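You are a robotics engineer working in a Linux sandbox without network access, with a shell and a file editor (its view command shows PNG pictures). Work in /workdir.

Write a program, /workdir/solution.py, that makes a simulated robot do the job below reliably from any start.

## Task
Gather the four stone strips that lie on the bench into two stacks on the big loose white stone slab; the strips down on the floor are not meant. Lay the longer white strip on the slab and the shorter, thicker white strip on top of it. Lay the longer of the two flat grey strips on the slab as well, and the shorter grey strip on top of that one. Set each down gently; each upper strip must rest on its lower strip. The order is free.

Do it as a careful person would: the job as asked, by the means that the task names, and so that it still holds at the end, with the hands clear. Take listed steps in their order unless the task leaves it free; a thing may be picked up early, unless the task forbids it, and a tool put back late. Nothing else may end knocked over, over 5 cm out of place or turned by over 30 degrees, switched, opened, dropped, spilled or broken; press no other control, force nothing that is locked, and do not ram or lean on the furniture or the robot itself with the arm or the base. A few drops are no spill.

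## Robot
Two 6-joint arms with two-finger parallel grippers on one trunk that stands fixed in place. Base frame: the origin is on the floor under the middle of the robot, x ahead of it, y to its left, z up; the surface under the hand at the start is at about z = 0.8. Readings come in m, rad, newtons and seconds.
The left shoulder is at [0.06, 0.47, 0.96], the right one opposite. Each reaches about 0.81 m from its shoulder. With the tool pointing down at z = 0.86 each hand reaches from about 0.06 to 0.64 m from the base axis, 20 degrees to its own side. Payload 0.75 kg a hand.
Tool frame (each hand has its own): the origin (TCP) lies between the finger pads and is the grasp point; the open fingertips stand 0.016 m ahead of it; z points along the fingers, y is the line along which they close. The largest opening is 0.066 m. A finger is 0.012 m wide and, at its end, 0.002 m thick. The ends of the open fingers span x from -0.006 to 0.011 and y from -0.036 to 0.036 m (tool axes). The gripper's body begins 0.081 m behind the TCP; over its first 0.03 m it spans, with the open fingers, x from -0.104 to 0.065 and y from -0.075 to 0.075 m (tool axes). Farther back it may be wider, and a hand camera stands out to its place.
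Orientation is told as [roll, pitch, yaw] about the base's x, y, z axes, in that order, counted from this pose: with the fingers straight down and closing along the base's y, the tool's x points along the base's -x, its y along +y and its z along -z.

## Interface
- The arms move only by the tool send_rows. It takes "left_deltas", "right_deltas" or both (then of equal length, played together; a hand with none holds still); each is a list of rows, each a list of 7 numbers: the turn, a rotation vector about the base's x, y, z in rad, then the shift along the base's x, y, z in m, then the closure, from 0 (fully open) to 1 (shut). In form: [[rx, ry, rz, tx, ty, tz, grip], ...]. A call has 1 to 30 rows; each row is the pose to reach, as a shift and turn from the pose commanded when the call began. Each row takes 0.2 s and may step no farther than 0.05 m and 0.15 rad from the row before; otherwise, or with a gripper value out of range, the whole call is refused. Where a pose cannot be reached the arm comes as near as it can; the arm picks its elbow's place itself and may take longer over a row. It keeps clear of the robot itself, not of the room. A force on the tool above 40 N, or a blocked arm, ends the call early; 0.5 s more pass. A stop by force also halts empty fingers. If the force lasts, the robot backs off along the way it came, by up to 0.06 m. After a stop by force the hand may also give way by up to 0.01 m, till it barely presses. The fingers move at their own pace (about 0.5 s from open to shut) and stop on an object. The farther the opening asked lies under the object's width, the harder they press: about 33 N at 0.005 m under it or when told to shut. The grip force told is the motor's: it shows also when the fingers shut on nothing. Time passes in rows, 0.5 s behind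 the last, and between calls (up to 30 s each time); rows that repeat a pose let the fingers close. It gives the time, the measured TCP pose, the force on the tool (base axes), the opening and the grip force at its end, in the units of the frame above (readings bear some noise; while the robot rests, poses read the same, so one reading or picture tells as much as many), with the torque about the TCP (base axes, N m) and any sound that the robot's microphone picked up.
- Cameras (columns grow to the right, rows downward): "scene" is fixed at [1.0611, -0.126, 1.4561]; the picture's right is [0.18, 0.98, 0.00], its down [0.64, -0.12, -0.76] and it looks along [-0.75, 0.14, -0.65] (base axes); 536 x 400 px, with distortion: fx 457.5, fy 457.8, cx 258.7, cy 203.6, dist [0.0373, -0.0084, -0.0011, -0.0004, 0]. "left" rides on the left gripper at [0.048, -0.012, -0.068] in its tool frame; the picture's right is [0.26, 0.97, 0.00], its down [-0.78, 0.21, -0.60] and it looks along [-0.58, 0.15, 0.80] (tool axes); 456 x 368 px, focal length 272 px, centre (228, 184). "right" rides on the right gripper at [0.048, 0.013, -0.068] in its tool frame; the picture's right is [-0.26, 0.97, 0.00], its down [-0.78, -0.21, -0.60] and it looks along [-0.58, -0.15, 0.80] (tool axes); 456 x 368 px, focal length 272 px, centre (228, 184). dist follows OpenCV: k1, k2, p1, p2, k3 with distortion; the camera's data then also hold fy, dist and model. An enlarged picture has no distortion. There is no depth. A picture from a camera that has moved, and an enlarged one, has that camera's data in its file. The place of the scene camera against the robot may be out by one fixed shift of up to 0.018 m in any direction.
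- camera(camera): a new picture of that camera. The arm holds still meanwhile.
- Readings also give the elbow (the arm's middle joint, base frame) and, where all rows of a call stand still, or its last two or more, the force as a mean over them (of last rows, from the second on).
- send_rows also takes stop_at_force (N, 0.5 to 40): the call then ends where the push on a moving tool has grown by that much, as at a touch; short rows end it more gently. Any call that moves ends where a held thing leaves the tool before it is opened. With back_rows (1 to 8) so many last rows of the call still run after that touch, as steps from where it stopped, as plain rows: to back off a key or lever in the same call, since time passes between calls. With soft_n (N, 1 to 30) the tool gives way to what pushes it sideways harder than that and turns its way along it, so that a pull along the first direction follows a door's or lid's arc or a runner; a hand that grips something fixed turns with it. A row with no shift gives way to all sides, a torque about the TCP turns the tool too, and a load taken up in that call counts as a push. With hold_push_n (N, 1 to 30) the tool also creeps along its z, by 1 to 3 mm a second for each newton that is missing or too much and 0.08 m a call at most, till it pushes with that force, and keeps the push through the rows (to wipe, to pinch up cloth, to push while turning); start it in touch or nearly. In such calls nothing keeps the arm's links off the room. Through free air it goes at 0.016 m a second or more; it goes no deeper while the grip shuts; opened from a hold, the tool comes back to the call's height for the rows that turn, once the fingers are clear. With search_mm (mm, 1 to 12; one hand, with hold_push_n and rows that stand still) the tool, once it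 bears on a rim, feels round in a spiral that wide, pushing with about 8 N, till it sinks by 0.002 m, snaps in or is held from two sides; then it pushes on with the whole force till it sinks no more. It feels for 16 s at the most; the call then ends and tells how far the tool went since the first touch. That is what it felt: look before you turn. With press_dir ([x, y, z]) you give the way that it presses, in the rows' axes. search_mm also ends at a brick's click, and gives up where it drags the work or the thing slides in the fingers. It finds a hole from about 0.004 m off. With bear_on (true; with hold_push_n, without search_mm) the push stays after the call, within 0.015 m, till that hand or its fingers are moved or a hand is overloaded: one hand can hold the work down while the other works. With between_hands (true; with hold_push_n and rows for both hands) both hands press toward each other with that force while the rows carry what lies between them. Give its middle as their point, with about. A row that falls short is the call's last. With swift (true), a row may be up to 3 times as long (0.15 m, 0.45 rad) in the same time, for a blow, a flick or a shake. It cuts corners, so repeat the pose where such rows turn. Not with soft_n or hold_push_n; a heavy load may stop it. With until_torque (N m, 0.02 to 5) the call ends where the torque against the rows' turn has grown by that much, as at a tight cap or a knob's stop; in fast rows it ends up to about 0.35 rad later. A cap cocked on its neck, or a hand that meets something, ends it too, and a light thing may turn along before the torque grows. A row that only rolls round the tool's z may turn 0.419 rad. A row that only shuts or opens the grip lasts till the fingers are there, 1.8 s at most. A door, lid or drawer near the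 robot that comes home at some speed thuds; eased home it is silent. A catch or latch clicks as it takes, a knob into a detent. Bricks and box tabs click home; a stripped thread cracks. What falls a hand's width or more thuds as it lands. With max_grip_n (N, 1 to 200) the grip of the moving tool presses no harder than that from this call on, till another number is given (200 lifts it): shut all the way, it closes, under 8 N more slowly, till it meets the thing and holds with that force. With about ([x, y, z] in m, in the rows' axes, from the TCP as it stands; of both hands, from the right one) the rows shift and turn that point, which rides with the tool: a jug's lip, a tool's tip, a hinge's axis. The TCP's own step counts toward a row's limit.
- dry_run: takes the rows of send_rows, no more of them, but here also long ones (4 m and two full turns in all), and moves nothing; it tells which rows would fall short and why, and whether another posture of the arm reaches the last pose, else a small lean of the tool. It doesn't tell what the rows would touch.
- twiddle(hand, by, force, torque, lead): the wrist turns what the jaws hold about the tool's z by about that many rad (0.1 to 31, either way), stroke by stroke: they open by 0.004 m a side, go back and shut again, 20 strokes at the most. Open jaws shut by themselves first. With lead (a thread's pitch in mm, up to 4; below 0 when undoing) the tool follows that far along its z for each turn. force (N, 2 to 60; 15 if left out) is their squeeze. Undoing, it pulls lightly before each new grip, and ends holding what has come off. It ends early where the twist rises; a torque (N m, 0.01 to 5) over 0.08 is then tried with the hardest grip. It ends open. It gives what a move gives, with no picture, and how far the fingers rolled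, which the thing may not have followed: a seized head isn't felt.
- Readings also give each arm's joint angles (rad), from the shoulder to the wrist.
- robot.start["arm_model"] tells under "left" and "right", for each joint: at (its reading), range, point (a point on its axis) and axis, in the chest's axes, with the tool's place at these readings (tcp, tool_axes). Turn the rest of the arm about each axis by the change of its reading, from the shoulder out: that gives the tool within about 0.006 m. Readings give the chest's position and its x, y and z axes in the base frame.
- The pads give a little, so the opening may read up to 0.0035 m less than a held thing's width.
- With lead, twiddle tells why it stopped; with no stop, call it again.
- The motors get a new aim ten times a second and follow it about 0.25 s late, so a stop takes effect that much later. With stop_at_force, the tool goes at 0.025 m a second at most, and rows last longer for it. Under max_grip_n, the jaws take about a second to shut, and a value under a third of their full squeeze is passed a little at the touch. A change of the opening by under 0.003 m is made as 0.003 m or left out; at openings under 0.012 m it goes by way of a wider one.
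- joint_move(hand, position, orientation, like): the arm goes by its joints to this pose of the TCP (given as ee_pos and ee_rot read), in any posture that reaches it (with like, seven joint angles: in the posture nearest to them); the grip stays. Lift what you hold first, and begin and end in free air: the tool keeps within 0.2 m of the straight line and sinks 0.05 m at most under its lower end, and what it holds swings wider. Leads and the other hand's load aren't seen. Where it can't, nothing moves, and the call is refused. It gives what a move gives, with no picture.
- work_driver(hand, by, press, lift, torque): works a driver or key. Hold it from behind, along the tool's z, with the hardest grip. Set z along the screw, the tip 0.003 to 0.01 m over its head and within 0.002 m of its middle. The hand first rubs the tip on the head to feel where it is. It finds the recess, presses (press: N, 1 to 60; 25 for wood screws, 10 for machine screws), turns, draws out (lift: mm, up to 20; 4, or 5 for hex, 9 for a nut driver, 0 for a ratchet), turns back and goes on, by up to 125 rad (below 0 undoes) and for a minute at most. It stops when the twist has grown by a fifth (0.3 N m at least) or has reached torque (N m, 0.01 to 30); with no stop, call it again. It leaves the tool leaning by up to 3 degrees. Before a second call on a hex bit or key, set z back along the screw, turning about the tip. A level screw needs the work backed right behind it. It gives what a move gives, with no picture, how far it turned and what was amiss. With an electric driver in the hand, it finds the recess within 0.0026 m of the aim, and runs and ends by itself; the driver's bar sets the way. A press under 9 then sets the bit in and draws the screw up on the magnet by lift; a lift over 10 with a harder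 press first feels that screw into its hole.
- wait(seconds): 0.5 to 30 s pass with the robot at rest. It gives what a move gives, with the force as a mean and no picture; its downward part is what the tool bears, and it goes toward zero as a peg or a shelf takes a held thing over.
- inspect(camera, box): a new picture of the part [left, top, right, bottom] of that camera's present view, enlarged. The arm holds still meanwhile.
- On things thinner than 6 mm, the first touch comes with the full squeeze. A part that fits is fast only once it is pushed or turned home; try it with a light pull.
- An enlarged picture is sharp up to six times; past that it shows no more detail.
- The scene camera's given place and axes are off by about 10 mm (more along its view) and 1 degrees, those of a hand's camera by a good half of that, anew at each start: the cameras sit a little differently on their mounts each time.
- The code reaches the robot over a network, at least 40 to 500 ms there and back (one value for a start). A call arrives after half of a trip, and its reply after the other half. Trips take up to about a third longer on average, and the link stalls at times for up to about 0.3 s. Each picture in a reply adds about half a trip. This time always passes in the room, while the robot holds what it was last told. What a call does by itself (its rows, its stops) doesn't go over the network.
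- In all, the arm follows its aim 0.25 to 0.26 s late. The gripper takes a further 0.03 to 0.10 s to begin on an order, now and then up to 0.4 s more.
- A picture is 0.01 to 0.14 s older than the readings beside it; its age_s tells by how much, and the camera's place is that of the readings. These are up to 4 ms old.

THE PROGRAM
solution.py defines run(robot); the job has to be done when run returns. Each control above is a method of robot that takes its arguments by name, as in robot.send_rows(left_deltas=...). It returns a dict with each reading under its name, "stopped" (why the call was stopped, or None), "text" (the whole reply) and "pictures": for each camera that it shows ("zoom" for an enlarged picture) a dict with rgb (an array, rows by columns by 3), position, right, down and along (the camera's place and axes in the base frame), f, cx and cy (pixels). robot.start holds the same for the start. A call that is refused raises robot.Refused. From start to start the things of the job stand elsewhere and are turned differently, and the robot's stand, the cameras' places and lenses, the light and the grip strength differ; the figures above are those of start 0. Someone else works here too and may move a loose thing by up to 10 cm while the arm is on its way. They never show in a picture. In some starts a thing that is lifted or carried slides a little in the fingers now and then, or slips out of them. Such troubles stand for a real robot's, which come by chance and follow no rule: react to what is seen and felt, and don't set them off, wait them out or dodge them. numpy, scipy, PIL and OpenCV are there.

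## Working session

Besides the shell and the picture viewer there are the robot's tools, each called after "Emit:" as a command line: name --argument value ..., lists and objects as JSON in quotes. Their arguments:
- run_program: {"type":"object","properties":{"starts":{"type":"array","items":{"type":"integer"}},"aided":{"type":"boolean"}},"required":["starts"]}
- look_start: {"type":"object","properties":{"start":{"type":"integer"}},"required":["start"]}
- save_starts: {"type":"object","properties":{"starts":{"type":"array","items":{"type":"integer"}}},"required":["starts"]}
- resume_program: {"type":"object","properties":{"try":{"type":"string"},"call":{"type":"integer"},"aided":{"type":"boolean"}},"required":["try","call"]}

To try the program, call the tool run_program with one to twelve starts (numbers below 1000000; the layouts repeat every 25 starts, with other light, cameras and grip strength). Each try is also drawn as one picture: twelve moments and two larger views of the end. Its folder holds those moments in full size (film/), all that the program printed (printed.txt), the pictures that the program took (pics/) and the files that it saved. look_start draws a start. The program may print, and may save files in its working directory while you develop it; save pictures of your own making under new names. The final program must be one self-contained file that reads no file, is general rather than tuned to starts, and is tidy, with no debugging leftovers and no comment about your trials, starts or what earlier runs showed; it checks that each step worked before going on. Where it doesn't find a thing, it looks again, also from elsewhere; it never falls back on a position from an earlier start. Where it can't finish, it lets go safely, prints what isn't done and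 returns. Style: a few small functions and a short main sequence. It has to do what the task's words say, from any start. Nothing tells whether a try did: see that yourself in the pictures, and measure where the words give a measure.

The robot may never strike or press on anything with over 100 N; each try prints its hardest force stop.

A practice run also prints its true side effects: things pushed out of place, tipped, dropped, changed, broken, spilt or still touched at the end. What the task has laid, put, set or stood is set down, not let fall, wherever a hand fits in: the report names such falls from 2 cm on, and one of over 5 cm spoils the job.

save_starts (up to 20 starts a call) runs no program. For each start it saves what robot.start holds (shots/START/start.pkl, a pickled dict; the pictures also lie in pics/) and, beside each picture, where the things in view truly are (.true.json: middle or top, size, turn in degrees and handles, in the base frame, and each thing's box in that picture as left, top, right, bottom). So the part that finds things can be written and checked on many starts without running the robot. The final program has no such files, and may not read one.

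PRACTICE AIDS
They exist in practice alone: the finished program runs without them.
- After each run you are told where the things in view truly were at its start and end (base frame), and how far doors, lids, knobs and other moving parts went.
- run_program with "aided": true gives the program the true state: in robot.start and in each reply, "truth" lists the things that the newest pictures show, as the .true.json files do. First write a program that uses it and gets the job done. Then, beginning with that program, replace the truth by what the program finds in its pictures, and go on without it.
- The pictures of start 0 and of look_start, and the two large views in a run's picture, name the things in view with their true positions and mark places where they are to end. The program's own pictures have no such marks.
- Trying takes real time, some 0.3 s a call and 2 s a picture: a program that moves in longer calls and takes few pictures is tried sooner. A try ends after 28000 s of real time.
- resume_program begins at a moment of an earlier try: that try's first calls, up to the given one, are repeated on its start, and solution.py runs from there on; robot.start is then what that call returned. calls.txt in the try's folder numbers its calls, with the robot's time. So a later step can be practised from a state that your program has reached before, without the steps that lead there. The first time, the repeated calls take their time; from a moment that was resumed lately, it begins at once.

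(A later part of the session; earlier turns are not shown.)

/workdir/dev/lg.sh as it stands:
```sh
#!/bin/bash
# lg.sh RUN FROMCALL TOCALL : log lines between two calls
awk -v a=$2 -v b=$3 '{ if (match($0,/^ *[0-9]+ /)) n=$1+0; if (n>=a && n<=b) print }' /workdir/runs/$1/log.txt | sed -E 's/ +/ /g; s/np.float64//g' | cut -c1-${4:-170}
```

Emit:
run_program --starts '[175,176,179,184,186,187,188,189]' --aided true

```text
start 175: the program ran to its end; ended at 706 s after 414 calls; force stops 0; side effects: none; picture: runs/024_start175/film.png
truly, at the start (base frame, m): stone strip middle [0.441, 0.219, 0.81], turned 6.0 degrees; white stone slab middle [0.444, -0.022, 0.807], turned 169.0 degrees; stone strip middle [0.522, 0.31, 0.815], turned 7.0 degrees; broken stone strip middle [0.466, -0.249, 0.806], turned 10.0 degrees; broken stone strip middle [0.394, -0.345, 0.806], turned -177.0 degrees; rubber stamp middle [0.45, -0.49, 0.839], turned 90.0 degrees
truly, at the end (base frame, m): stone strip middle [0.419, 0.028, 0.825], turned -2.0 degrees; white stone slab middle [0.445, -0.023, 0.807], turned 169.0 degrees; stone strip middle [0.421, 0.028, 0.85], turned -2.0 degrees; broken stone strip middle [0.408, -0.08, 0.821], turned -2.0 degrees; broken stone strip middle [0.407, -0.077, 0.833], turned 178.0 degrees; rubber stamp middle [0.45, -0.49, 0.839], turned 90.0 degrees
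truly, parts that move: bench scale tare button slides from 0 (shut) to 2 (open) mm: -0 at the start, -0 to -0 on the way, -0 at the end
16 Setback: the long grey strip has been moved.
46 Setback: TEST DROP of long grey at step 4 of 4
48 Setback: the long grey strip slipped out of the fingers.
118 Setback: TEST DROP of short grey at step 5 of 6
120 Setback: the short grey strip slipped out of the fingers.
205 Setback: TEST DROP of long white at step 3 of 4
207 Setback: the long white strip slipped out of the fingers.
283 Setback: TEST DROP of short white at step 5 of 7
285 Setback: the short white strip slipped out of the fingers.
340 Setback: the short white strip lay on its side.

start 176: the program ran to its end; ended at 580 s after 327 calls; force stops 0; side effects: none; picture: runs/024_start176/film.png
truly, at the start (base frame, m): stone strip middle [0.4, 0.25, 0.81], turned 180.0 degrees; white stone slab middle [0.383, 0.016, 0.807], turned 158.0 degrees; stone strip middle [0.286, 0.4, 0.815], turned -77.0 degrees; broken stone strip middle [0.476, -0.242, 0.806], turned -7.0 degrees; broken stone strip middle [0.346, -0.397, 0.806], turned 14.0 degrees; rubber stamp middle [0.4, -0.49, 0.839], turned 90.0 degrees; batch card middle [0.67, -0.15, 0.801], turned 90.0 degrees
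truly, at the end (base frame, m): stone strip middle [0.39, 0.08, 0.825], turned 176.0 degrees; white stone slab middle [0.383, 0.016, 0.807], turned 158.0 degrees; stone strip middle [0.384, 0.081, 0.85], turned -4.0 degrees; broken stone strip middle [0.373, -0.021, 0.821], turned 2.0 degrees; broken stone strip middle [0.368, -0.019, 0.833], turned 2.0 degrees; rubber stamp middle [0.4, -0.49, 0.839], turned 90.0 degrees; ink pad middle [0.54, -0.46, 0.808], turned 90.0 degrees; finished tile middle [0.54, 0.51, 0.805], turned 91.0 degrees
truly, parts that move: bench scale tare button slides from 0 (shut) to 2 (open) mm: -0 at the start, -0 to -0 on the way, -0 at the end
31 Setback: TEST DROP of long grey at step 4 of 5
33 Setback: the long grey strip slipped out of the fingers.
98 Setback: TEST DROP of short grey at step 3 of 8
100 Setback: the short grey strip slipped out of the fingers.
188 Setback: TEST DROP of long white at step 3 of 4
190 Setback: the long white strip slipped out of the fingers.
254 Setback: TEST DROP of short white at step 2 of 7
256 Setback: the short white strip slipped out of the fingers.

start 179: the program ran to its end; ended at 537 s after 313 calls; force stops 0; side effects: none; picture: runs/024_start179/film.png
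truly, at the start (base frame, m): stone strip middle [0.37, 0.153, 0.81], turned 2.0 degrees; white stone slab middle [0.37, -0.035, 0.807], turned 178.0 degrees; stone strip middle [0.374, 0.395, 0.815], turned 21.0 degrees; broken stone strip middle [0.432, -0.218, 0.806], turned 4.0 degrees; broken stone strip middle [0.392, -0.369, 0.806], turned 44.0 degrees; spanner middle [0.665, 0.15, 0.804], turned 94.0 degrees; bench scale tare button middle [0.734, 0.095, 0.819], slid to -0.0 (shut 0.0, open 0.002); rubber stamp middle [0.45, -0.49, 0.839], turned 90.0 degrees
truly, at the end (base frame, m): stone strip middle [0.364, 0.025, 0.825], turned 21.0 degrees; white stone slab middle [0.37, -0.035, 0.807], turned 178.0 degrees; stone strip middle [0.365, 0.025, 0.85], turned 22.0 degrees; broken stone strip middle [0.372, -0.07, 0.821], turned 24.0 degrees; broken stone strip middle [0.358, -0.075, 0.833], turned 25.0 degrees; rubber stamp middle [0.45, -0.49, 0.839], turned 90.0 degrees
truly, parts that move: bench scale tare button slides from 0 (shut) to 2 (open) mm: -0 at the start, -0 to -0 on the way, -0 at the end
29 Setback: TEST DROP of long grey at step 2 of 4
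31 Setback: the long grey strip slipped out of the fingers.
100 Setback: TEST DROP of short grey at step 5 of 6
102 Setback: the short grey strip slipped out of the fingers.
188 Setback: the long white strip slipped out of the fingers.
251 Setback: TEST DROP of short white at step 4 of 8
253 Setback: the short white strip slipped out of the fingers.

start 184: the program ran to its end; ended at 998 s after 545 calls; force stops 0; side effects: none; picture: runs/024_start184/film.png
truly, at the start (base frame, m): stone strip middle [0.492, 0.289, 0.81], turned -177.0 degrees; white stone slab middle [0.388, 0.038, 0.807], turned 88.0 degrees; stone strip middle [0.413, 0.45, 0.815], turned 86.0 degrees; broken stone strip middle [0.53, -0.178, 0.806], turned -2.0 degrees; broken stone strip middle [0.339, -0.259, 0.806], turned -14.0 degrees; batch card middle [0.72, -0.15, 0.801], turned 90.0 degrees; spanner middle [0.665, 0.15, 0.804], turned 94.0 degrees
truly, at the end (base frame, m): stone strip middle [0.375, 0.1, 0.825], turned 130.0 degrees; white stone slab middle [0.388, 0.038, 0.807], turned 88.0 degrees; stone strip middle [0.389, 0.108, 0.85], turned 130.0 degrees; broken stone strip middle [0.392, -0.043, 0.821], turned -35.0 degrees; broken stone strip middle [0.368, -0.028, 0.833], turned -35.0 degrees; rubber stamp middle [0.45, -0.49, 0.839], turned 90.0 degrees
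truly, parts that move: bench scale tare button slides from 0 (shut) to 2 (open) mm: -0 at the start, -0 to -0 on the way, -0 at the end
32 Setback: TEST DROP of long grey at step 1 of 4
34 Setback: the long grey strip slipped out of the fingers.
70 Setback: a finger landed on something beside the long grey strip.
136 Setback: TEST DROP of short grey at step 4 of 5
138 Setback: the short grey strip slipped out of the fingers.
178 Setback: a finger landed on something beside the short grey strip.
193 Setback: the short grey strip has been moved.
274 Setback: TEST DROP of long white at step 2 of 5
276 Setback: the long white strip slipped out of the fingers.
351 Setback: TEST DROP of short white at step 3 of 8
353 Setback: the short white strip slipped out of the fingers.
384 Setback: the short white strip slipped out of the fingers.
421 Setback: the fingers didn't shut on the short white strip.
447 Setback: the short white strip has been moved.
484 Setback: the fingers didn't shut on the short white strip.

start 186: the program ran to its end; ended at 814 s after 436 calls; force stops 0; side effects: none; picture: runs/024_start186/film.png
truly, at the start (base frame, m): stone strip middle [0.4, 0.25, 0.81], turned 180.0 degrees; white stone slab middle [0.404, -0.061, 0.807], turned 179.0 degrees; stone strip middle [0.303, 0.428, 0.815], turned -73.0 degrees; broken stone strip middle [0.363, -0.263, 0.806], turned 5.0 degrees; broken stone strip middle [0.331, -0.418, 0.806], turned -107.0 degrees; spanner middle [0.615, 0.15, 0.804], turned 94.0 degrees; bench scale tare button middle [0.684, 0.095, 0.819], slid to -0.0 (shut 0.0, open 0.002)
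truly, at the end (base frame, m): stone strip middle [0.369, -0.002, 0.825], turned 172.0 degrees; white stone slab middle [0.404, -0.061, 0.807], turned 179.0 degrees; stone strip middle [0.376, -0.002, 0.85], turned -7.0 degrees; broken stone strip middle [0.371, -0.13, 0.821], turned -11.0 degrees; broken stone strip middle [0.375, -0.126, 0.833], turned 169.0 degrees; rubber stamp middle [0.4, -0.49, 0.839], turned 90.0 degrees; ink pad middle [0.54, -0.46, 0.808], turned 90.0 degrees
truly, parts that move: bench scale tare button slides from 0 (shut) to 2 (open) mm: -0 at the start, -0 to -0 on the way, -0 at the end; spray bottle trigger turns from 0 (shut) to 20 (open) degrees: -0 at the start, -0 to -0 on the way, -0 at the end
32 Setback: TEST DROP of long grey at step 1 of 3
34 Setback: the long grey strip slipped out of the fingers.
68 Setback: a finger landed on something beside the long grey strip.
98 Setback: the long grey strip slipped out of the fingers.
131 Setback: a finger landed on something beside the long grey strip.
197 Setback: TEST DROP of short grey at step 6 of 6
199 Setback: the short grey strip slipped out of the fingers.
292 Setback: TEST DROP of long white at step 6 of 6
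294 Setback: the long white strip slipped out of the fingers.
371 Setback: TEST DROP of short white at step 7 of 9
373 Setback: the short white strip slipped out of the fingers.

start 187: the program ran to its end; ended at 604 s after 348 calls; force stops 0; side effects: none; picture: runs/024_start187/film.png
truly, at the start (base frame, m): stone strip middle [0.393, 0.185, 0.81], turned 1.0 degrees; white stone slab middle [0.391, -0.02, 0.807], turned -7.0 degrees; stone strip middle [0.517, 0.335, 0.815], turned 174.0 degrees; broken stone strip middle [0.377, -0.227, 0.806], turned -168.0 degrees; broken stone strip middle [0.358, -0.343, 0.806], turned -17.0 degrees; spanner middle [0.665, 0.15, 0.804], turned 94.0 degrees; rubber stamp middle [0.45, -0.49, 0.839], turned 90.0 degrees; bench scale tare button middle [0.734, 0.095, 0.819], slid to -0.0 (shut 0.0, open 0.002)
truly, at the end (base frame, m): stone strip middle [0.388, 0.039, 0.825], turned 9.0 degrees; white stone slab middle [0.391, -0.02, 0.807], turned -7.0 degrees; stone strip middle [0.374, 0.036, 0.85], turned -172.0 degrees; broken stone strip middle [0.37, -0.082, 0.821], turned -169.0 degrees; broken stone strip middle [0.368, -0.08, 0.833], turned 11.0 degrees; rubber stamp middle [0.45, -0.49, 0.839], turned 90.0 degrees
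truly, parts that move: bench scale tare button slides from 0 (shut) to 2 (open) mm: -0 at the start, -0 to -0 on the way, -0 at the end
28 Setback: TEST DROP of long grey at step 1 of 4
30 Setback: the long grey strip slipped out of the fingers.
74 Setback: the short grey strip has been moved.
103 Setback: TEST DROP of short grey at step 4 of 6
105 Setback: the short grey strip slipped out of the fingers.
137 Setback: a finger landed on something beside the short grey strip.
216 Setback: TEST DROP of long white at step 2 of 3
218 Setback: the long white strip slipped out of the fingers.
286 Setback: TEST DROP of short white at step 6 of 7
288 Setback: the short white strip slipped out of the fingers.

start 188: the program ran to its end; ended at 610 s after 372 calls; force stops 0; side effects: none; picture: runs/024_start188/film.png
truly, at the start (base frame, m): stone strip middle [0.356, 0.327, 0.81], turned 175.0 degrees; white stone slab middle [0.375, 0.102, 0.807], turned -10.0 degrees; stone strip middle [0.412, 0.441, 0.815], turned 12.0 degrees; broken stone strip middle [0.434, -0.182, 0.806], turned -167.0 degrees; broken stone strip middle [0.321, -0.289, 0.806], turned -160.0 degrees; spanner middle [0.615, 0.2, 0.804], turned 94.0 degrees; finished tile middle [0.54, 0.56, 0.805], turned 91.0 degrees; spray bottle middle [0.73, 0.39, 0.935], turned -100.0 degrees; bench scale tare button middle [0.684, 0.145, 0.819], slid to -0.0 (shut 0.0, open 0.002)
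truly, at the end (base frame, m): stone strip middle [0.38, 0.133, 0.825], turned -163.0 degrees; white stone slab middle [0.375, 0.101, 0.807], turned -10.0 degrees; stone strip middle [0.374, 0.131, 0.85], turned 16.0 degrees; broken stone strip middle [0.359, 0.031, 0.821], turned -165.0 degrees; broken stone strip middle [0.359, 0.03, 0.833], turned -166.0 degrees; rubber stamp middle [0.4, -0.44, 0.839], turned 90.0 degrees; ink pad middle [0.54, -0.41, 0.808], turned 90.0 degrees
truly, parts that move: bench scale tare button slides from 0 (shut) to 2 (open) mm: -0 at the start, -0 to -0 on the way, -0 at the end
36 Setback: TEST DROP of long grey at step 5 of 5
38 Setback: the long grey strip slipped out of the fingers.
74 Setback: the place for the long grey strip has changed.
155 Setback: TEST DROP of short grey at step 5 of 7
157 Setback: the short grey strip slipped out of the fingers.
246 Setback: TEST DROP of long white at step 4 of 4
248 Setback: the long white strip slipped out of the fingers.
312 Setback: TEST DROP of short white at step 3 of 7
314 Setback: the short white strip slipped out of the fingers.

start 189: the program ran to its end; ended at 1241 s after 628 calls; force stops 0; side effects: none; picture: runs/024_start189/film.png
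truly, at the start (base frame, m): stone strip middle [0.447, 0.231, 0.81], turned 173.0 degrees; white stone slab middle [0.394, -0.061, 0.807], turned 1.0 degrees; stone strip middle [0.368, 0.324, 0.815], turned 165.0 degrees; broken stone strip middle [0.393, -0.272, 0.806], turned 4.0 degrees; broken stone strip middle [0.382, -0.426, 0.806], turned -146.0 degrees; spanner middle [0.665, 0.1, 0.804], turned 94.0 degrees; batch card middle [0.72, -0.2, 0.801], turned 90.0 degrees; rubber stamp middle [0.45, -0.54, 0.839], turned 90.0 degrees; marble offcut middle [0.751, -0.073, 0.805], turned 64.0 degrees; ink pad middle [0.59, -0.51, 0.808], turned 90.0 degrees; bench scale tare button middle [0.734, 0.045, 0.819], slid to -0.0 (shut 0.0, open 0.002)
truly, at the end (base frame, m): stone strip middle [0.385, 0.01, 0.825], turned 157.0 degrees; white stone slab middle [0.394, -0.062, 0.807], turned 1.0 degrees; stone strip middle [0.381, 0.012, 0.85], turned 157.0 degrees; broken stone strip middle [0.375, -0.097, 0.821], turned -16.0 degrees; broken stone strip middle [0.383, -0.091, 0.833], turned 167.0 degrees; rubber stamp middle [0.45, -0.54, 0.839], turned 90.0 degrees
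truly, parts that move: bench scale tare button slides from 0 (shut) to 2 (open) mm: -0 at the start, -0 to -0 on the way, -0 at the end
18 Setback: the long grey strip has been moved.
33 Setback: the long grey strip has been moved.
60 Setback: TEST DROP of long grey at step 1 of 4
62 Setback: the long grey strip slipped out of the fingers.
136 Setback: TEST DROP of short grey at step 7 of 7
138 Setback: the short grey strip slipped out of the fingers.
162 Setback: the short grey strip isn't on the long grey strip.
188 Setback: the short grey strip isn't on the long grey strip.
214 Setback: the short grey strip isn't on the long grey strip.
238 Setback: the short grey strip isn't on the long grey strip.
264 Setback: the short grey strip isn't on the long grey strip.
290 Setback: the short grey strip isn't on the long grey strip.
311 Setback: the short grey strip isn't on the long grey strip.
333 Setback: the short grey strip isn't on the long grey strip.
357 Setback: the short grey strip isn't on the long grey strip.
422 Setback: the short grey strip isn't on the long grey strip.
444 Setback: the short grey strip isn't on the long grey strip.
479 Setback: TEST DROP of long white at step 3 of 5
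481 Setback: the long white strip slipped out of the fingers.
505 Setback: the long white strip slipped out of the fingers.
564 Setback: TEST DROP of short white at step 2 of 7
566 Setback: the short white strip slipped out of the fingers.
628 Not done: the short grey strip doesn't rest on the long grey strip.
```

```bash
cd /workdir/dev; python score.py 024; ./lg.sh 024_start189 125 190 220
```

```text
024_start175 grey: along   -1 across   3 dz  12 skew   0 | white: along    2 across   0 dz  25 skew   0 | Fz max 19.3 | probe shifts [2. 1.]
024_start176 grey: along   -5 across   2 dz  12 skew   0 | white: along    6 across  -1 dz  25 skew   0 | Fz max 23.6 | probe shifts [0. 0.]
024_start179 grey: along  -15 across   1 dz  12 skew   1 | white: along    1 across  -0 dz  25 skew   1 | Fz max 18.2 | probe shifts [1. 0.]
024_start184 grey: along  -28 across  -1 dz  12 skew   0 | white: along   -3 across -16 dz  25 skew   0 | Fz max 20.1 | probe shifts [1. 1.]
024_start186 grey: along    3 across   5 dz  12 skew   0 | white: along   -7 across  -1 dz  25 skew   1 | Fz max 21.8 | probe shifts [0. 1.]
024_start187 grey: along    2 across  -2 dz  12 skew   0 | white: along  -14 across  -1 dz  25 skew  -1 | Fz max 20.1 | probe shifts [4. 0.]
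024_start188 grey: along    0 across   1 dz  12 skew  -1 | white: along    6 across   0 dz  25 skew  -1 | Fz max 21.5 | probe shifts [1. 1.]
024_start189 grey: along    6 across   8 dz  12 skew   3 | white: along    4 across  -0 dz  25 skew   0 | Fz max 24.1 | probe shifts [0. 0. 1. 0. 0. 1. 0. 1. 1. 0. 0. 1.]
125 right pick.feel_down tip [ 0.3818 -0.4245 0.7998] yaw 28.3 err [-5. 5. -8.] [-1.8 -0.3 1.7] F [-5.3 -1.6 24.1] w 0.0428 
 grip Grip(name='short grey', lean=(0.0), hang=(0.00012142382610513813)) offset [0.0041 0.0199 0. ] mount [-0.001 0.0068 0.0036]
 TRUTH short grey [0.388, -0.423, 0.849] -146.0 tilt 1 [0.842, 0.856]
129 right carry.g.go tip [ 0.3875 -0.4221 0.8433] yaw 29.0 err [ 1. -8. 4.] [3.9 2. 1.2] F [ -1.6 -1.4 -11.2] w 0.0192 
 TRUTH short grey [0.385, -0.378, 0.849] -147.0 tilt 0 [0.843, 0.856]
130 right carry.g.go tip [ 0.3852 -0.3768 0.8436] yaw 28.6 err [-3. -4. -3.] [2.1 0.6 1.5] F [-12.6 -4.3 -1.4] w 0.0192 
 TRUTH short grey [0.385, -0.331, 0.849] -147.0 tilt 0 [0.842, 0.855]
131 right carry.g.go tip [ 0.3848 -0.3301 0.8426] yaw 28.4 err [-3. -4. -6.] [2.2 0.5 0.5] F [-12.6 -5.9 -1.1] w 0.0192 
 TRUTH short grey [0.383, -0.284, 0.849] -154.0 tilt 0 [0.843, 0.856]
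132 right carry.g.go tip [ 0.3827 -0.2821 0.8435] yaw 21.6 err [-5. -2. -3.] [ 0.6 1.7 -1.6] F [-11.5 -7.4 -1.3] w 0.0192 
 TRUTH short grey [0.383, -0.237, 0.862] -164.0 tilt 1 [0.856, 0.869]
133 right carry.g.go tip [ 0.382 -0.2354 0.8562] yaw 11.1 err [-6. -4. -3.] [ 0.3 1.5 -0.9] F [-11.5 -10. -0.9] w 0.0192 
 TRUTH short grey [0.383, -0.188, 0.86] -175.0 tilt 1 [0.854, 0.867]
134 right carry.g.go tip [ 0.3826 -0.1857 0.8545] yaw 0.5 err [-7. -2. -4.] [ 1.4 4.4 -2.6] F [-12.8 -11.4 -1.5] w 0.0192 
 TRUTH short grey [0.382, -0.143, 0.859] 175.0 tilt 1 [0.852, 0.866]
135 right carry.g.go tip [ 0.3812 -0.141 0.8529] yaw -9.7 err [-10. 2. 1.] [ 0.4 2.3 -4.2] F [-12.8 -13.3 -2.4] w 0.0192 
 TRUTH short grey [0.381, -0.097, 0.857] 164.0 tilt 1 [0.851, 0.864]
136 right carry.g.go tip [ 0.3803 -0.0942 0.851 ] yaw -20.5 err [-11. 6. -4.] [-0. 2.3 -6.1] F [-12.8 -15.6 -1.9] w 0.0192 
Setback: TEST DROP of short grey at step 7 of 7
 TRUTH short grey [0.382, -0.094, 0.833] 166.0 tilt 0 [0.827, 0.839]
Setback: the short grey strip slipped out of the fingers.
140 right withdraw.rise tip [ 0.3827 -0.0888 0.9072] yaw -20.5 err [-6. 7. 0.] [ 2. 2. -5.2] F [-2.7 -3. -9.3] w 0.02 
142 right withdraw.go tip [ 0.234 -0.2983 1.0448] yaw -0.3 err [31. -5. -5.] [ 4. 1.7 14.8] F [6.5 7.4 5.4] w 0.066 
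146 right survey.look_closer.overview.go tip [ 0.2205 -0.0419 0.9207] yaw -20.1 err [-20. 2. 8.] [-3. -4.4 -9.3] F [ -6. -17.4 -3.2] w 0.066 
 fit#166 survey.look_closer.overview.locate ['long grey'] [ 0.3703 -0.105 0.815 ] yaw -20.7 score 0.37/1.00 tilt [ 0.1 -0.1] 0.4s
149 right survey.look_closer.withdraw.go tip [ 0.2312 -0.2982 1.0383] yaw 0.2 err [17. 5. 3.] [1.2 1.8 8.3] F [8.4 9.2 4.8] w 0.066 
 fit#167 survey.look_closer.locate ['short grey'] [ 0.2877 -0.1752 0.815 ] yaw -32.3 score 0.13/0.87 tilt [-5. -3.6] 0.7s
149 SURVEY {'slab': [0.48], 'long white': [0.48, 0.17, 0.49, 0.48, 0.17, 0.49], 'short white': [0.46, 0.13, 0.47, 0.46, 0.13, 0.47], 'long grey': [0.35, 0.36, 0.14, 0.23, 0.23, 0.14, 0.23, 0.24, 0.21, 0.37], 'short grey'
 slab [ 0.3986 -0.0955 0.8 ] 1.1 truth [0.394, -0.062, 0.807] 1.0 tilt 0
 short white [0.3711 0.2805 0.8 ] -14.3 truth [0.368, 0.324, 0.815] 165.0 tilt 0
 long white [0.4478 0.1921 0.8 ] -5.8 truth [0.447, 0.231, 0.81] 173.0 tilt 0
 short grey [ 0.3793 -0.1289 0.827 ] 164.7 truth [0.382, -0.094, 0.833] 166.0 tilt 0
 long grey [ 0.3793 -0.1289 0.815 ] 164.7 truth [0.374, -0.097, 0.821] -16.0 tilt 0
150 right check.go tip [ 0.366 -0.1082 0.9098] yaw -20.5 err [-18. 26. 4.] [-4.3 -3.2 -9.2] F [-12.8 -14.5 -4. ] w 0.066 
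152 right check.tap.go tip [ 0.3698 -0.1091 0.8637] yaw -21.0 err [-12. 13. -4.] [-0.5 -4.1 -5.3] F [2.3 3.7 5.3] w 0.0 
153 right check.tap.go tip [ 0.3728 -0.1056 0.8663] yaw -20.8 err [-2. 1. -1.] [ 2.5 -0.5 -2.7] F [-0.7 -0.8 -5.1] w 0.0 
154 right check.tap.feel_down tip [ 0.3699 -0.1049 0.8537] yaw -20.6 err [-7. 2. 2.] [-0.4 0.1 -2.6] F [4. 2.4 6.9] w 0.0 
155 right check.tap.feel_down tip [ 0.3693 -0.1058 0.8443] yaw -20.6 err [-7. 2. 2.] [-1. -0.8 -3.5] F [3.6 3.3 5.7] w 0.0 
156 right check.tap.feel_down tip [ 0.3684 -0.1067 0.8356] yaw -20.6 err [-9. 5. 2.] [-1.9 -1.6 -5.7] F [-1.3 -0.4 4.9] w 0.0 
157 right check.tap.feel_down tip [ 0.3701 -0.1043 0.8301] yaw -20.6 err [-0. -0. 2.] [-0.2 0.7 -2.5] F [0.8 1.9 5.7] w 0.0 
158 right check.tap.feel_down tip [ 0.3694 -0.1054 0.8267] yaw -20.9 err [ 4. 5. -3.] [-0.9 -0.3 -0.4] F [-2. -1.6 7.8] w 0.0 
159 right check.tap.feel_down tip [ 0.3695 -0.1053 0.8266] yaw -20.9 err [ 2. -1. -3.] [-0.8 -0.3 2.9] F [ -7. -10.9 10.8] w 0.0 
160 right check.tap.feel_down tip [ 0.3697 -0.1053 0.8266] yaw -20.9 err [ 2. -3. 0.] [0.1 0. 3. ] F [ 3. 4.6 19.8] w 0.0 
162 right check.rise tip [ 0.3693 -0.1051 0.8822] yaw -20.8 err [-15. 13. 2.] [ 0.2 0.5 -4.5] F [-1.7 -1.3 -9. ] w 0.0 
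Setback: the short grey strip isn't on the long grey strip.
164 right withdraw.rise tip [ 0.3742 -0.1 0.9453] yaw -20.8 err [ 8. -7. -0.] [3.9 4.2 1.7] F [-2.8 -1.9 -9.7] w 0.02 
166 right withdraw.go tip [ 0.2308 -0.2965 1.049 ] yaw 0.0 err [32. -7. 0.] [ 0.8 3.5 19. ] F [7.5 9.7 4.9] w 0.0656 
170 right survey.look_closer.overview.go tip [ 0.2108 -0.0529 0.9229] yaw -19.8 err [-20. -0. 4.] [ 0.2 -7. -7.1] F [ -5.2 -16.1 -2.3] w 0.0656 
 fit#196 survey.look_closer.overview.locate ['long grey'] [ 0.3675 -0.1038 0.815 ] yaw -20.5 score 0.35/1.00 tilt [ 0.5 -0.2] 0.5s
173 right survey.look_closer.withdraw.go tip [ 0.2317 -0.2956 1.0393] yaw 0.0 err [22. 7. -0.] [1.7 4.4 9.3] F [6.5 9.9 4.2] w 0.0656 
 fit#197 survey.look_closer.locate ['short grey'] [ 0.2663 -0.1691 0.815 ] yaw -29.5 score 0.06/0.86 tilt [-7.4 -5.2] 0.7s
173 SURVEY {'slab': [0.48], 'long white': [0.48, 0.14, 0.49, 0.48, 0.14, 0.49], 'short white': [0.46, 0.13, 0.47, 0.46, 0.13, 0.47], 'long grey': [0.34, 0.35, 0.14, 0.23, 0.23, 0.14, 0.23, 0.23, 0.2, 0.35], 'short grey':
 slab [ 0.3986 -0.0954 0.8 ] 1.2 truth [0.394, -0.062, 0.807] 1.0 tilt 0
 short white [0.371 0.2804 0.8 ] 165.7 truth [0.368, 0.324, 0.815] 165.0 tilt 0
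 long white [0.4478 0.1921 0.8 ] -5.9 truth [0.447, 0.231, 0.81] 173.0 tilt 0
 short grey [ 0.3797 -0.1282 0.827 ] 165.4 truth [0.382, -0.094, 0.833] 166.0 tilt 0
 long grey [ 0.3797 -0.1282 0.815 ] 165.4 truth [0.374, -0.097, 0.821] -16.0 tilt 0
174 right check.go tip [ 0.3684 -0.1086 0.9086] yaw -20.7 err [-22. 19. 1.] [ -1.9 -3.6 -10.4] F [-12.7 -15.6 -3.4] w 0.0656 
176 right check.tap.go tip [ 0.3665 -0.1084 0.8614] yaw -20.8 err [-15. 19. -1.] [-3.8 -3.3 -7.6] F [3.3 4.3 5.6] w 0.0 
177 right check.tap.go tip [ 0.3697 -0.1058 0.8627] yaw -20.7 err [-11. 2. 1.] [-0.6 -0.8 -6.3] F [-3.1 -2.9 -7.1] w 0.0 
178 right check.tap.go tip [ 0.3713 -0.1053 0.8688] yaw -20.4 err [1. 2. 6.] [ 1. -0.3 -0.2] F [ 2.8 4.2 -6.3] w 0.0 
179 right check.tap.feel_down tip [ 0.3707 -0.1064 0.857 ] yaw -20.4 err [4. 1. 6.] [ 0.4 -1.4 -1.8] F [3.3 3.6 6.8] w 0.0 
180 right check.tap.feel_down tip [ 0.3696 -0.1053 0.8471] yaw -21.0 err [ 2. -4. -5.] [-0.7 -0.3 -2.7] F [4.8 2.8 6.4] w 0.0 
181 right check.tap.feel_down tip [ 0.3681 -0.106 0.8414] yaw -20.9 err [-10. 5. -3.] [-2.2 -1. -2.5] F [-10.2 -12.4 1.1] w 0.0 
182 right check.tap.feel_down tip [ 0.3699 -0.1045 0.8361] yaw -20.8 err [-2. 2. -1.] [-0.4 0.6 -2.3] F [3.1 3.8 6.1] w 0.0 
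183 right check.tap.feel_down tip [ 0.3699 -0.1054 0.8307] yaw -20.7 err [-1. 3. 1.] [-0.4 -0.3 -2.4] F [2.2 4.2 6.7] w 0.0 
184 right check.tap.feel_down tip [ 0.3696 -0.1062 0.8266] yaw -20.7 err [-1. 3. 1.] [-0.7 -1.1 -1.1] F [ 0.8 1.8 11.2] w 0.0 
185 right check.tap.feel_down tip [ 0.3696 -0.1061 0.8265] yaw -20.7 err [-0. 4. 1.] [-0.7 -1.1 2.9] F [-10.7 -10.3 11.8] w 0.0 
186 right check.tap.feel_down tip [ 0.3698 -0.106 0.8265] yaw -20.7 err [ 3. -3. -0.] [0.2 0.1 3. ] F [ 2.4 4.4 19.8] w 0.0 
188 right check.rise tip [ 0.3712 -0.1047 0.8845] yaw -20.7 err [-8. 3. 0.] [ 1.6 1.5 -2.1] F [-0.4 -2.3 -8.6] w 0.0 
Setback: the short grey strip isn't on the long grey strip.
190 right withdraw.rise tip [ 0.3747 -0.1014 0.9496] yaw -20.6 err [ 1. -3. -0.] [3. 2.4 3.8] F [-0.8 -2.1 -9.1] w 0.02 
```

```bash
cd /workdir/dev; ./lg.sh 024_start184 340 545 200 | grep -v "feel_down\|carry.go\|withdraw"
```

```text
 grip Grip(name='short white', lean=(0.0), hang=(0.00020019999958331702)) offset [ 0.0045 -0.0152 0. ] mount [ 0.0072 -0.0012 0.0021]
 TRUTH short white [0.412, 0.45, 0.853] 86.0 tilt 1 [0.838, 0.869]
348 left carry.g.go tip [0.4118 0.4468 0.8386] yaw -90.8 err [ 0. 23. -6.] [-2.7 1.2 -3.6] F [ -1.7 1.3 -16.6] w 0.0258 
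 TRUTH short white [0.412, 0.406, 0.862] 86.0 tilt 0 [0.846, 0.877]
349 left carry.g.go tip [0.4114 0.4019 0.8471] yaw -90.6 err [ 2. -7. -2.] [ 1.4 -0.2 1.9] F [ -2.3 0.9 -15. ] w 0.0258 
 TRUTH short white [0.404, 0.363, 0.859] 86.0 tilt 1 [0.843, 0.875]
350 left carry.g.go tip [0.4034 0.3592 0.8446] yaw -90.7 err [ 7. 3. -4.] [-2.3 0.5 -0.6] F [-14.9 4.8 -5.6] w 0.0258 
 TRUTH short white [0.402, 0.319, 0.86] 89.0 tilt 1 [0.844, 0.876]
351 left carry.g.go tip [0.4018 0.3148 0.845 ] yaw -87.5 err [ 5. -4. 4.] [ 0.5 -0.4 -0.2] F [-14.8 9.2 -6.3] w 0.0258 
Setback: TEST DROP of short white at step 3 of 8
 TRUTH short white [0.403, 0.319, 0.815] 89.0 tilt 0 [0.8, 0.83]
Setback: the short white strip slipped out of the fingers.
360 SURVEY {'slab': [0.37], 'long white': [0.39, 0.0, 0.4, 0.39, 0.0, 0.4], 'short white': [0.36, 0.05, 0.46, 0.37, 0.05, 0.46]} checked {'short grey'}
 short grey [ 0.3953 -0.0071 0.827 ] 144.2 truth [0.368, -0.028, 0.833] -35.0 tilt 0
 long grey [ 0.3953 -0.0071 0.815 ] 144.2 truth [0.392, -0.043, 0.821] -35.0 tilt 0
 slab [0.3968 0.0655 0.8 ] 87.1 truth [0.388, 0.038, 0.807] 88.0 tilt 0
 short white [0.4097 0.3364 0.8 ] 89.1 truth [0.403, 0.319, 0.815] 89.0 tilt 0
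 long white [0.3863 0.128 0.815 ] -50.1 truth [0.378, 0.103, 0.825] 130.0 tilt 0
=== PICK short white
361 left pick.overview.go tip [0.4127 0.4562 0.9148] yaw -90.4 err [-9. 39. 9.] [-3.8 -4.5 -0.2] F [-14. 0.1 -1.6] w 0.0659 
 fit#270 pick.overview.locate ['short white'] [0.413 0.3152 0.8 ] yaw -88.0 score 0.52/1.00 tilt [-0.2 -0.3] 0.2s
365 left pick.hover.go tip [0.4166 0.3172 0.8537] yaw -87.9 err [7. 4. 1.] [ 3.7 2. -1.3] F [-11.8 6.1 1.5] w 0.0498 
 fit#271 pick.hover.locate ['short white'] [0.404 0.3088 0.8 ] yaw -88.0 score 0.30/0.62 tilt [-0. -0.9] 0.1s
 CHANGE short white 0.0 call 368
369 left pick.hover.go tip [0.4084 0.3075 0.8567] yaw -88.0 err [-3. -7. 0.] [ 4.4 -1.3 1.7] F [15.4 -6.8 -3.2] w 0.0498 
 fit#272 pick.hover.locate ['short white'] [0.4033 0.3142 0.8 ] yaw -87.6 score 0.28/0.59 tilt [-0.6 -0.2] 0.1s
 CHANGE short white 0.0 call 372
 TRUTH short white [0.406, 0.319, 0.815] 89.0 tilt 0 [0.8, 0.83]
 grip Grip(name='short white', lean=(0.0), hang=(0.00019403200398937503)) offset [ 0.0033 -0.0211 0. ] mount [ 0.0072 -0.0012 0.0021]
 TRUTH short white [0.402, 0.321, 0.877] 90.0 tilt 1 [0.861, 0.893]
 TRUTH short white [0.398, 0.277, 0.88] 89.0 tilt 1 [0.864, 0.895]
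 TRUTH short white [0.397, 0.239, 0.826] 93.0 tilt 5 [0.8, 0.852]
Setback: the short white strip slipped out of the fingers.
 TRUTH short white [0.403, 0.24, 0.826] 93.0 tilt 5 [0.8, 0.852]
 TRUTH short white [0.411, 0.241, 0.826] 92.0 tilt 5 [0.8, 0.852]
392 left survey.look_closer.overview.go tip [0.2588 0.2213 0.9273] yaw -44.7 err [19. 15. 8.] [-3.8 2.9 -2.7] F [-8.7 10.7 -2.6] w 0.0659 
 fit#286 survey.look_closer.overview.locate ['long white'] [0.3829 0.1103 0.815 ] yaw -46.4 score 0.46/1.00 tilt [-1.1 -0.6] 0.3s
 fit#287 survey.look_closer.locate ['short white'] [0.4169 0.1366 0.815 ] yaw -53.6 score 0.24/0.99 tilt [ 0.4 -3.1] 0.5s
395 SURVEY {'slab': [0.36], 'long white': [0.39, 0.0, 0.39, 0.38, 0.0, 0.38, 0.46], 'short white': [0.39, 0.05, 0.38, 0.48, 0.05, 0.48, 0.24]} checked {'short grey'}
 short grey [ 0.3953 -0.0071 0.827 ] 144.2 truth [0.368, -0.028, 0.833] -35.0 tilt 0
 long grey [ 0.3953 -0.0071 0.815 ] 144.2 truth [0.392, -0.043, 0.821] -35.0 tilt 0
 slab [0.3972 0.0648 0.8 ] 86.7 truth [0.388, 0.038, 0.807] 88.0 tilt 0
 short white [0.4223 0.1555 0.815 ] -53.6 truth [0.411, 0.241, 0.826] 92.0 tilt 5
 long white [0.3883 0.1291 0.815 ] 130.7 truth [0.378, 0.103, 0.825] 130.0 tilt 0
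=== PICK short white
396 left pick.overview.go tip [0.3332 0.2509 0.9298] yaw -52.7 err [-0. 17. 15.] [-0.8 2. -0.2] F [-11.7 7.9 -2.2] w 0.0659 
 fit#288 pick.overview.locate ['short white'] [0.4057 0.0802 0.815 ] yaw -46.9 score 0.25/0.85 tilt [0.9 0.2] 0.3s
400 left pick.hover.go tip [0.404 0.0824 0.8615] yaw -46.5 err [ 6. -2. 8.] [-1.8 2.2 -8.5] F [-15.7 18.3 -2.4] w 0.05 
401 left pick.hover.go tip [0.4064 0.0792 0.8705] yaw -46.4 err [ 5. -1. 9.] [ 0.7 -1. 0.5] F [-16.5 19.1 -2.5] w 0.05 
 fit#289 pick.hover.locate ['short white'] [0.4003 0.0791 0.815 ] yaw -46.4 score 0.15/0.59 tilt [2. 1.1] 0.1s
 CHANGE short white 0.0 call 404
405 left pick.hover.go tip [0.4002 0.0777 0.8688] yaw -46.6 err [ 2. 8. -4.] [-0. -1.4 -1.2] F [ 18.4 -20.2 -0.2] w 0.05 
 fit#290 pick.hover.locate ['short white'] [0.3949 0.0739 0.815 ] yaw -47.6 score 0.12/0.61 tilt [2.8 0.5] 0.1s
 CHANGE short white 0.0 call 408
409 left pick.hover.go tip [0.3958 0.0744 0.8694] yaw -47.4 err [2. 5. 3.] [ 0.8 0.5 -0.6] F [ 10.6 -11.9 -2. ] w 0.05 
 fit#291 pick.hover.locate ['short white'] [0.3993 0.0695 0.815 ] yaw -47.2 score 0.16/0.64 tilt [3.2 1.9] 0.2s
 CHANGE short white 0.0 call 412
Setback: the fingers didn't shut on the short white strip.
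429 left survey.look_closer.overview.go tip [0.2626 0.2381 0.9261] yaw -46.3 err [17. 17. 4.] [-2.8 5.9 -3.9] F [-5.8 8.5 -0.6] w 0.0657 
 fit#305 survey.look_closer.overview.locate ['long white'] [0.3831 0.1062 0.815 ] yaw -47.1 score 0.42/1.00 tilt [-0.1 -1.2] 0.3s
 fit#306 survey.look_closer.locate ['short white'] [ 0.4527 -0.083 0.815 ] yaw -37.1 score 0.27/0.96 tilt [4.9 4. ] 0.6s
432 SURVEY {'slab': [0.36], 'long white': [0.38, 0.01, 0.39, 0.38, 0.01, 0.38, 0.42], 'short white': [0.4, 0.05, 0.4, 0.48, 0.05, 0.48, 0.27]} checked {'short grey'}
 short grey [ 0.3953 -0.0071 0.827 ] 144.2 truth [0.368, -0.028, 0.833] -35.0 tilt 0
 long grey [ 0.3953 -0.0071 0.815 ] 144.2 truth [0.392, -0.043, 0.821] -35.0 tilt 0
 slab [0.3972 0.0647 0.8 ] 86.6 truth [0.388, 0.038, 0.807] 88.0 tilt 0
 short white [ 0.4562 -0.0605 0.815 ] -37.1 truth [0.411, 0.241, 0.826] 92.0 tilt 5
 long white [0.3867 0.1288 0.815 ] -49.5 truth [0.377, 0.102, 0.825] 130.0 tilt 0
=== PICK short white
433 left pick.overview.go tip [0.3273 0.0122 0.9166] yaw -36.9 err [10. 10. 5.] [ 1.5 -0.9 -8.2] F [-10.5 20.5 -5.1] w 0.0657 
 fit#307 pick.overview.locate ['short white'] [ 0.4073 -0.0528 0.815 ] yaw -31.8 score 0.18/0.87 tilt [0.1 0.8] 0.3s
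437 left pick.hover.go tip [ 0.4135 -0.0529 0.8583] yaw -31.8 err [13. 13. 3.] [ -1.2 4.5 -11.7] F [-8.4 13.6 3.1] w 0.0497 
438 left pick.hover.go tip [ 0.4181 -0.0613 0.8746] yaw -31.8 err [-10. -10. -1.] [ 3.5 -3.9 4.6] F [-7.4 15.9 -4.4] w 0.0497 
439 left pick.hover.go tip [ 0.4169 -0.0609 0.8717] yaw -31.3 err [-12. -7. 5.] [ 2.2 -3.5 1.7] F [ 11.6 -20.1 1.2] w 0.0497 
 fit#308 pick.hover.locate ['short white'] [ 0.4193 -0.0381 0.815 ] yaw -32.5 score 0.07/0.58 tilt [0.1 0.7] 0.1s
 CHANGE short white 0.05 call 442
443 left pick.hover.go tip [ 0.4271 -0.042 0.8628] yaw -32.6 err [ 8. 5. -1.] [ 0.4 0.8 -7.2] F [ 14.1 -25.3 -1.9] w 0.0497 
444 left pick.hover.go tip [ 0.4262 -0.0384 0.8659] yaw -32.1 err [12. 7. 10.] [-0.5 4.4 -4.1] F [ 2.9 -5.2 -6.8] w 0.0497 
445 left pick.hover.go tip [ 0.4278 -0.0435 0.8732] yaw -31.9 err [-8. 1. 5.] [ 1.1 -0.7 3.2] F [ 1.5 -2.8 -6.2] w 0.0497 
 fit#309 pick.hover.locate ['short white'] [ 0.4226 -0.0307 0.815 ] yaw -35.2 score 0.05/0.55 tilt [-2.1 -0.6] 0.1s
Setback: the short white strip has been moved.
454 left survey.look_closer.overview.go tip [0.2627 0.2354 0.9274] yaw -46.2 err [15. 12. 4.] [-4. 3.1 -2.6] F [-0.7 1.1 4.3] w 0.0657 
 fit#323 survey.look_closer.overview.locate ['long white'] [0.3842 0.1053 0.815 ] yaw -46.9 score 0.47/1.00 tilt [-0.4 -1. ] 0.3s
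 fit#324 survey.look_closer.locate ['short white'] [0.4285 0.1312 0.815 ] yaw -50.2 score 0.19/1.00 tilt [-2.5 -2.7] 0.6s
457 SURVEY {'slab': [0.36], 'long white': [0.39, 0.0, 0.39, 0.38, 0.0, 0.38, 0.47], 'short white': [0.4, 0.14, 0.4, 0.47, 0.14, 0.47, 0.19]} checked {'short grey'}
 short grey [ 0.3953 -0.0071 0.827 ] 144.2 truth [0.368, -0.028, 0.833] -35.0 tilt 0
 long grey [ 0.3953 -0.0071 0.815 ] 144.2 truth [0.392, -0.043, 0.821] -35.0 tilt 0
 slab [0.3971 0.0646 0.8 ] 86.7 truth [0.388, 0.038, 0.807] 88.0 tilt 0
 short white [0.431 0.1547 0.815 ] -50.2 truth [0.411, 0.241, 0.826] 92.0 tilt 5
 long white [0.3867 0.1288 0.815 ] 130.4 truth [0.377, 0.102, 0.825] 130.0 tilt 0
=== PICK short white
458 left pick.overview.go tip [0.3381 0.2419 0.9265] yaw -49.5 err [ 8. 16. 12.] [-1.1 3.6 -3.5] F [-10.9 8.9 -2.5] w 0.0657 
 fit#325 pick.overview.locate ['short white'] [0.3812 0.122 0.815 ] yaw -46.6 score 0.29/0.88 tilt [-4.2 0.9] 0.3s
462 left pick.hover.go tip [0.3792 0.1251 0.8641] yaw -46.2 err [14. 9. 6.] [-2. 3.1 -5.9] F [-11. 14.1 -1.6] w 0.0497 
463 left pick.hover.go tip [0.3809 0.1227 0.8669] yaw -46.2 err [9. 4. 7.] [-0.3 0.7 -3.1] F [-2.6 3.1 -6.4] w 0.0497 
 fit#326 pick.hover.locate ['short white'] [0.3697 0.1126 0.815 ] yaw -48.2 score 0.20/0.52 tilt [-6.4 -0.9] 0.1s
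 CHANGE short white 0.0 call 466
467 left pick.hover.go tip [0.3718 0.1134 0.8667] yaw -48.0 err [-2. 5. 4.] [ 2.1 0.8 -3.3] F [ 13.8 -13.9 -2. ] w 0.0497 
 fit#327 pick.hover.locate ['short white'] [0.3654 0.1108 0.815 ] yaw -47.2 score 0.25/0.61 tilt [-4. 0.3] 0.1s
 CHANGE short white 0.0 call 470
471 left pick.hover.go tip [0.3652 0.1094 0.8708] yaw -47.6 err [-5. -2. -7.] [-0.2 -1.4 0.8] F [ 13.3 -15.6 -3.7] w 0.0497 
 fit#328 pick.hover.locate ['short white'] [0.3672 0.1077 0.815 ] yaw -47.3 score 0.26/0.63 tilt [-3.7 1.1] 0.1s
 CHANGE short white 0.0 call 474
 TRUTH short white [0.41, 0.241, 0.826] 94.0 tilt 5 [0.8, 0.852]
 TRUTH short white [0.41, 0.241, 0.826] 96.0 tilt 5 [0.8, 0.852]
Setback: the fingers didn't shut on the short white strip.
492 left survey.look_closer.overview.go tip [0.263 0.2351 0.9265] yaw -45.9 err [24. 18. 6.] [-3.2 3.6 -3.5] F [-6.1 8.3 -0.6] w 0.0657 
 fit#342 survey.look_closer.overview.locate ['long white'] [0.3829 0.104 0.815 ] yaw -46.9 score 0.46/1.00 tilt [ 0.2 -1.4] 0.3s
 fit#343 survey.look_closer.locate ['short white'] [0.3899 0.2271 0.815 ] yaw -65.9 score 0.25/0.87 tilt [1.6 0.4] 0.5s
495 SURVEY {'slab': [0.36], 'long white': [0.39, 0.0, 0.39, 0.38, 0.0, 0.38, 0.46], 'short white': [0.47, 0.01, 0.47, 0.47, 0.01, 0.47, 0.25]} checked {'short grey'}
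 short grey [ 0.3953 -0.0071 0.827 ] 144.2 truth [0.368, -0.028, 0.833] -35.0 tilt 0
 long grey [ 0.3953 -0.0071 0.815 ] 144.2 truth [0.392, -0.043, 0.821] -35.0 tilt 0
 slab [0.397 0.0652 0.8 ] 87.1 truth [0.388, 0.038, 0.807] 88.0 tilt 0
 long white [0.3866 0.1284 0.815 ] -49.4 truth [0.376, 0.102, 0.825] 130.0 tilt 0
 short white [0.3936 0.2515 0.815 ] -65.9 truth [0.41, 0.244, 0.826] 99.0 tilt 5
=== PICK short white
496 left pick.overview.go tip [0.3317 0.3535 0.9262] yaw -65.5 err [-8. 24. 7.] [-1.2 -0.9 -3.8] F [-8. 2. 1.1] w 0.0657 
 fit#344 pick.overview.locate ['short white'] [0.4119 0.2502 0.815 ] yaw -76.3 score 0.42/1.00 tilt [-1.5 -2. ] 0.3s
500 left pick.hover.go tip [0.4121 0.2534 0.8684] yaw -76.4 err [ 3. 8. -2.] [ 0.1 3.2 -1.6] F [-13.4 9.5 -2.2] w 0.0497 
 fit#345 pick.hover.locate ['short white'] [0.4097 0.2477 0.815 ] yaw -77.4 score 0.30/0.64 tilt [-3.8 -2.1] 0.1s
 CHANGE short white 0.0 call 503
 TRUTH short white [0.413, 0.245, 0.827] 99.0 tilt 5 [0.802, 0.852]
 grip Grip(name='short white', lean=(0.0), hang=0.0) offset [ 0.0184 -0.0013 0. ] mount [ 0.0072 -0.0012 0.0021]
 TRUTH short white [0.409, 0.241, 0.882] 99.0 tilt 5 [0.859, 0.906]
 TRUTH short white [0.413, 0.243, 0.894] 99.0 tilt 5 [0.869, 0.919]
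 TRUTH short white [0.399, 0.198, 0.892] 99.0 tilt 5 [0.868, 0.917]
 TRUTH short white [0.399, 0.146, 0.89] 114.0 tilt 20 [0.835, 0.944]
 TRUTH short white [0.391, 0.101, 0.889] 130.0 tilt 19 [0.835, 0.943]
 CHANGE long white 0.19 call 518
 TRUTH short white [0.39, 0.101, 0.879] 130.0 tilt 14 [0.835, 0.923]
 TRUTH short white [0.389, 0.104, 0.869] 130.0 tilt 9 [0.835, 0.904]
 TRUTH short white [0.388, 0.107, 0.861] 129.0 tilt 5 [0.835, 0.887]
 TRUTH short white [0.388, 0.108, 0.85] 130.0 tilt 0 [0.835, 0.865]
530 SURVEY {'slab': [0.38]} checked {'short grey'}
 short grey [ 0.3953 -0.0071 0.827 ] 144.2 truth [0.368, -0.028, 0.833] -35.0 tilt 0
 long grey [ 0.3953 -0.0071 0.815 ] 144.2 truth [0.392, -0.043, 0.821] -35.0 tilt 0
 short white [0.3866 0.1284 0.835 ] -49.4 truth [0.388, 0.108, 0.85] 130.0 tilt 0
 long white [0.3866 0.1284 0.815 ] -49.4 truth [0.375, 0.1, 0.825] 130.0 tilt 0
 slab [0.397 0.0653 0.8 ] 87.1 truth [0.388, 0.038, 0.807] 88.0 tilt 0
531 left check.go tip [0.3785 0.1164 0.9356] yaw -45.9 err [24. 20. 8.] [-4. 5.4 -9.4] F [-14.5 16. -5.1] w 0.0659 
533 left check.tap.go tip [0.3811 0.1117 0.8914] yaw -46.2 err [6. 8. 2.] [-1.4 0.7 -3.6] F [ 3.3 -3.6 6.6] w 0.0 
539 left check.rise tip [0.3825 0.1095 0.9253] yaw -46.3 err [1. 1. 0.] [ 1.1 -2.7 0.2] F [ -2.5 2.9 -10.6] w 0.0 
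545 SURVEY {'slab': [0.38]} checked {'short grey', 'short white'}
 short grey [ 0.3953 -0.0071 0.827 ] 144.2 truth [0.368, -0.028, 0.833] -35.0 tilt 0
 long grey [ 0.3953 -0.0071 0.815 ] 144.2 truth [0.392, -0.043, 0.821] -35.0 tilt 0
 short white [0.3866 0.1284 0.835 ] -49.4 truth [0.389, 0.108, 0.85] 130.0 tilt 0
 long white [0.3866 0.1284 0.815 ] -49.4 truth [0.375, 0.1, 0.825] 130.0 tilt 0
 slab [0.3969 0.0653 0.8 ] 87.1 truth [0.388, 0.038, 0.807] 88.0 tilt 0
```

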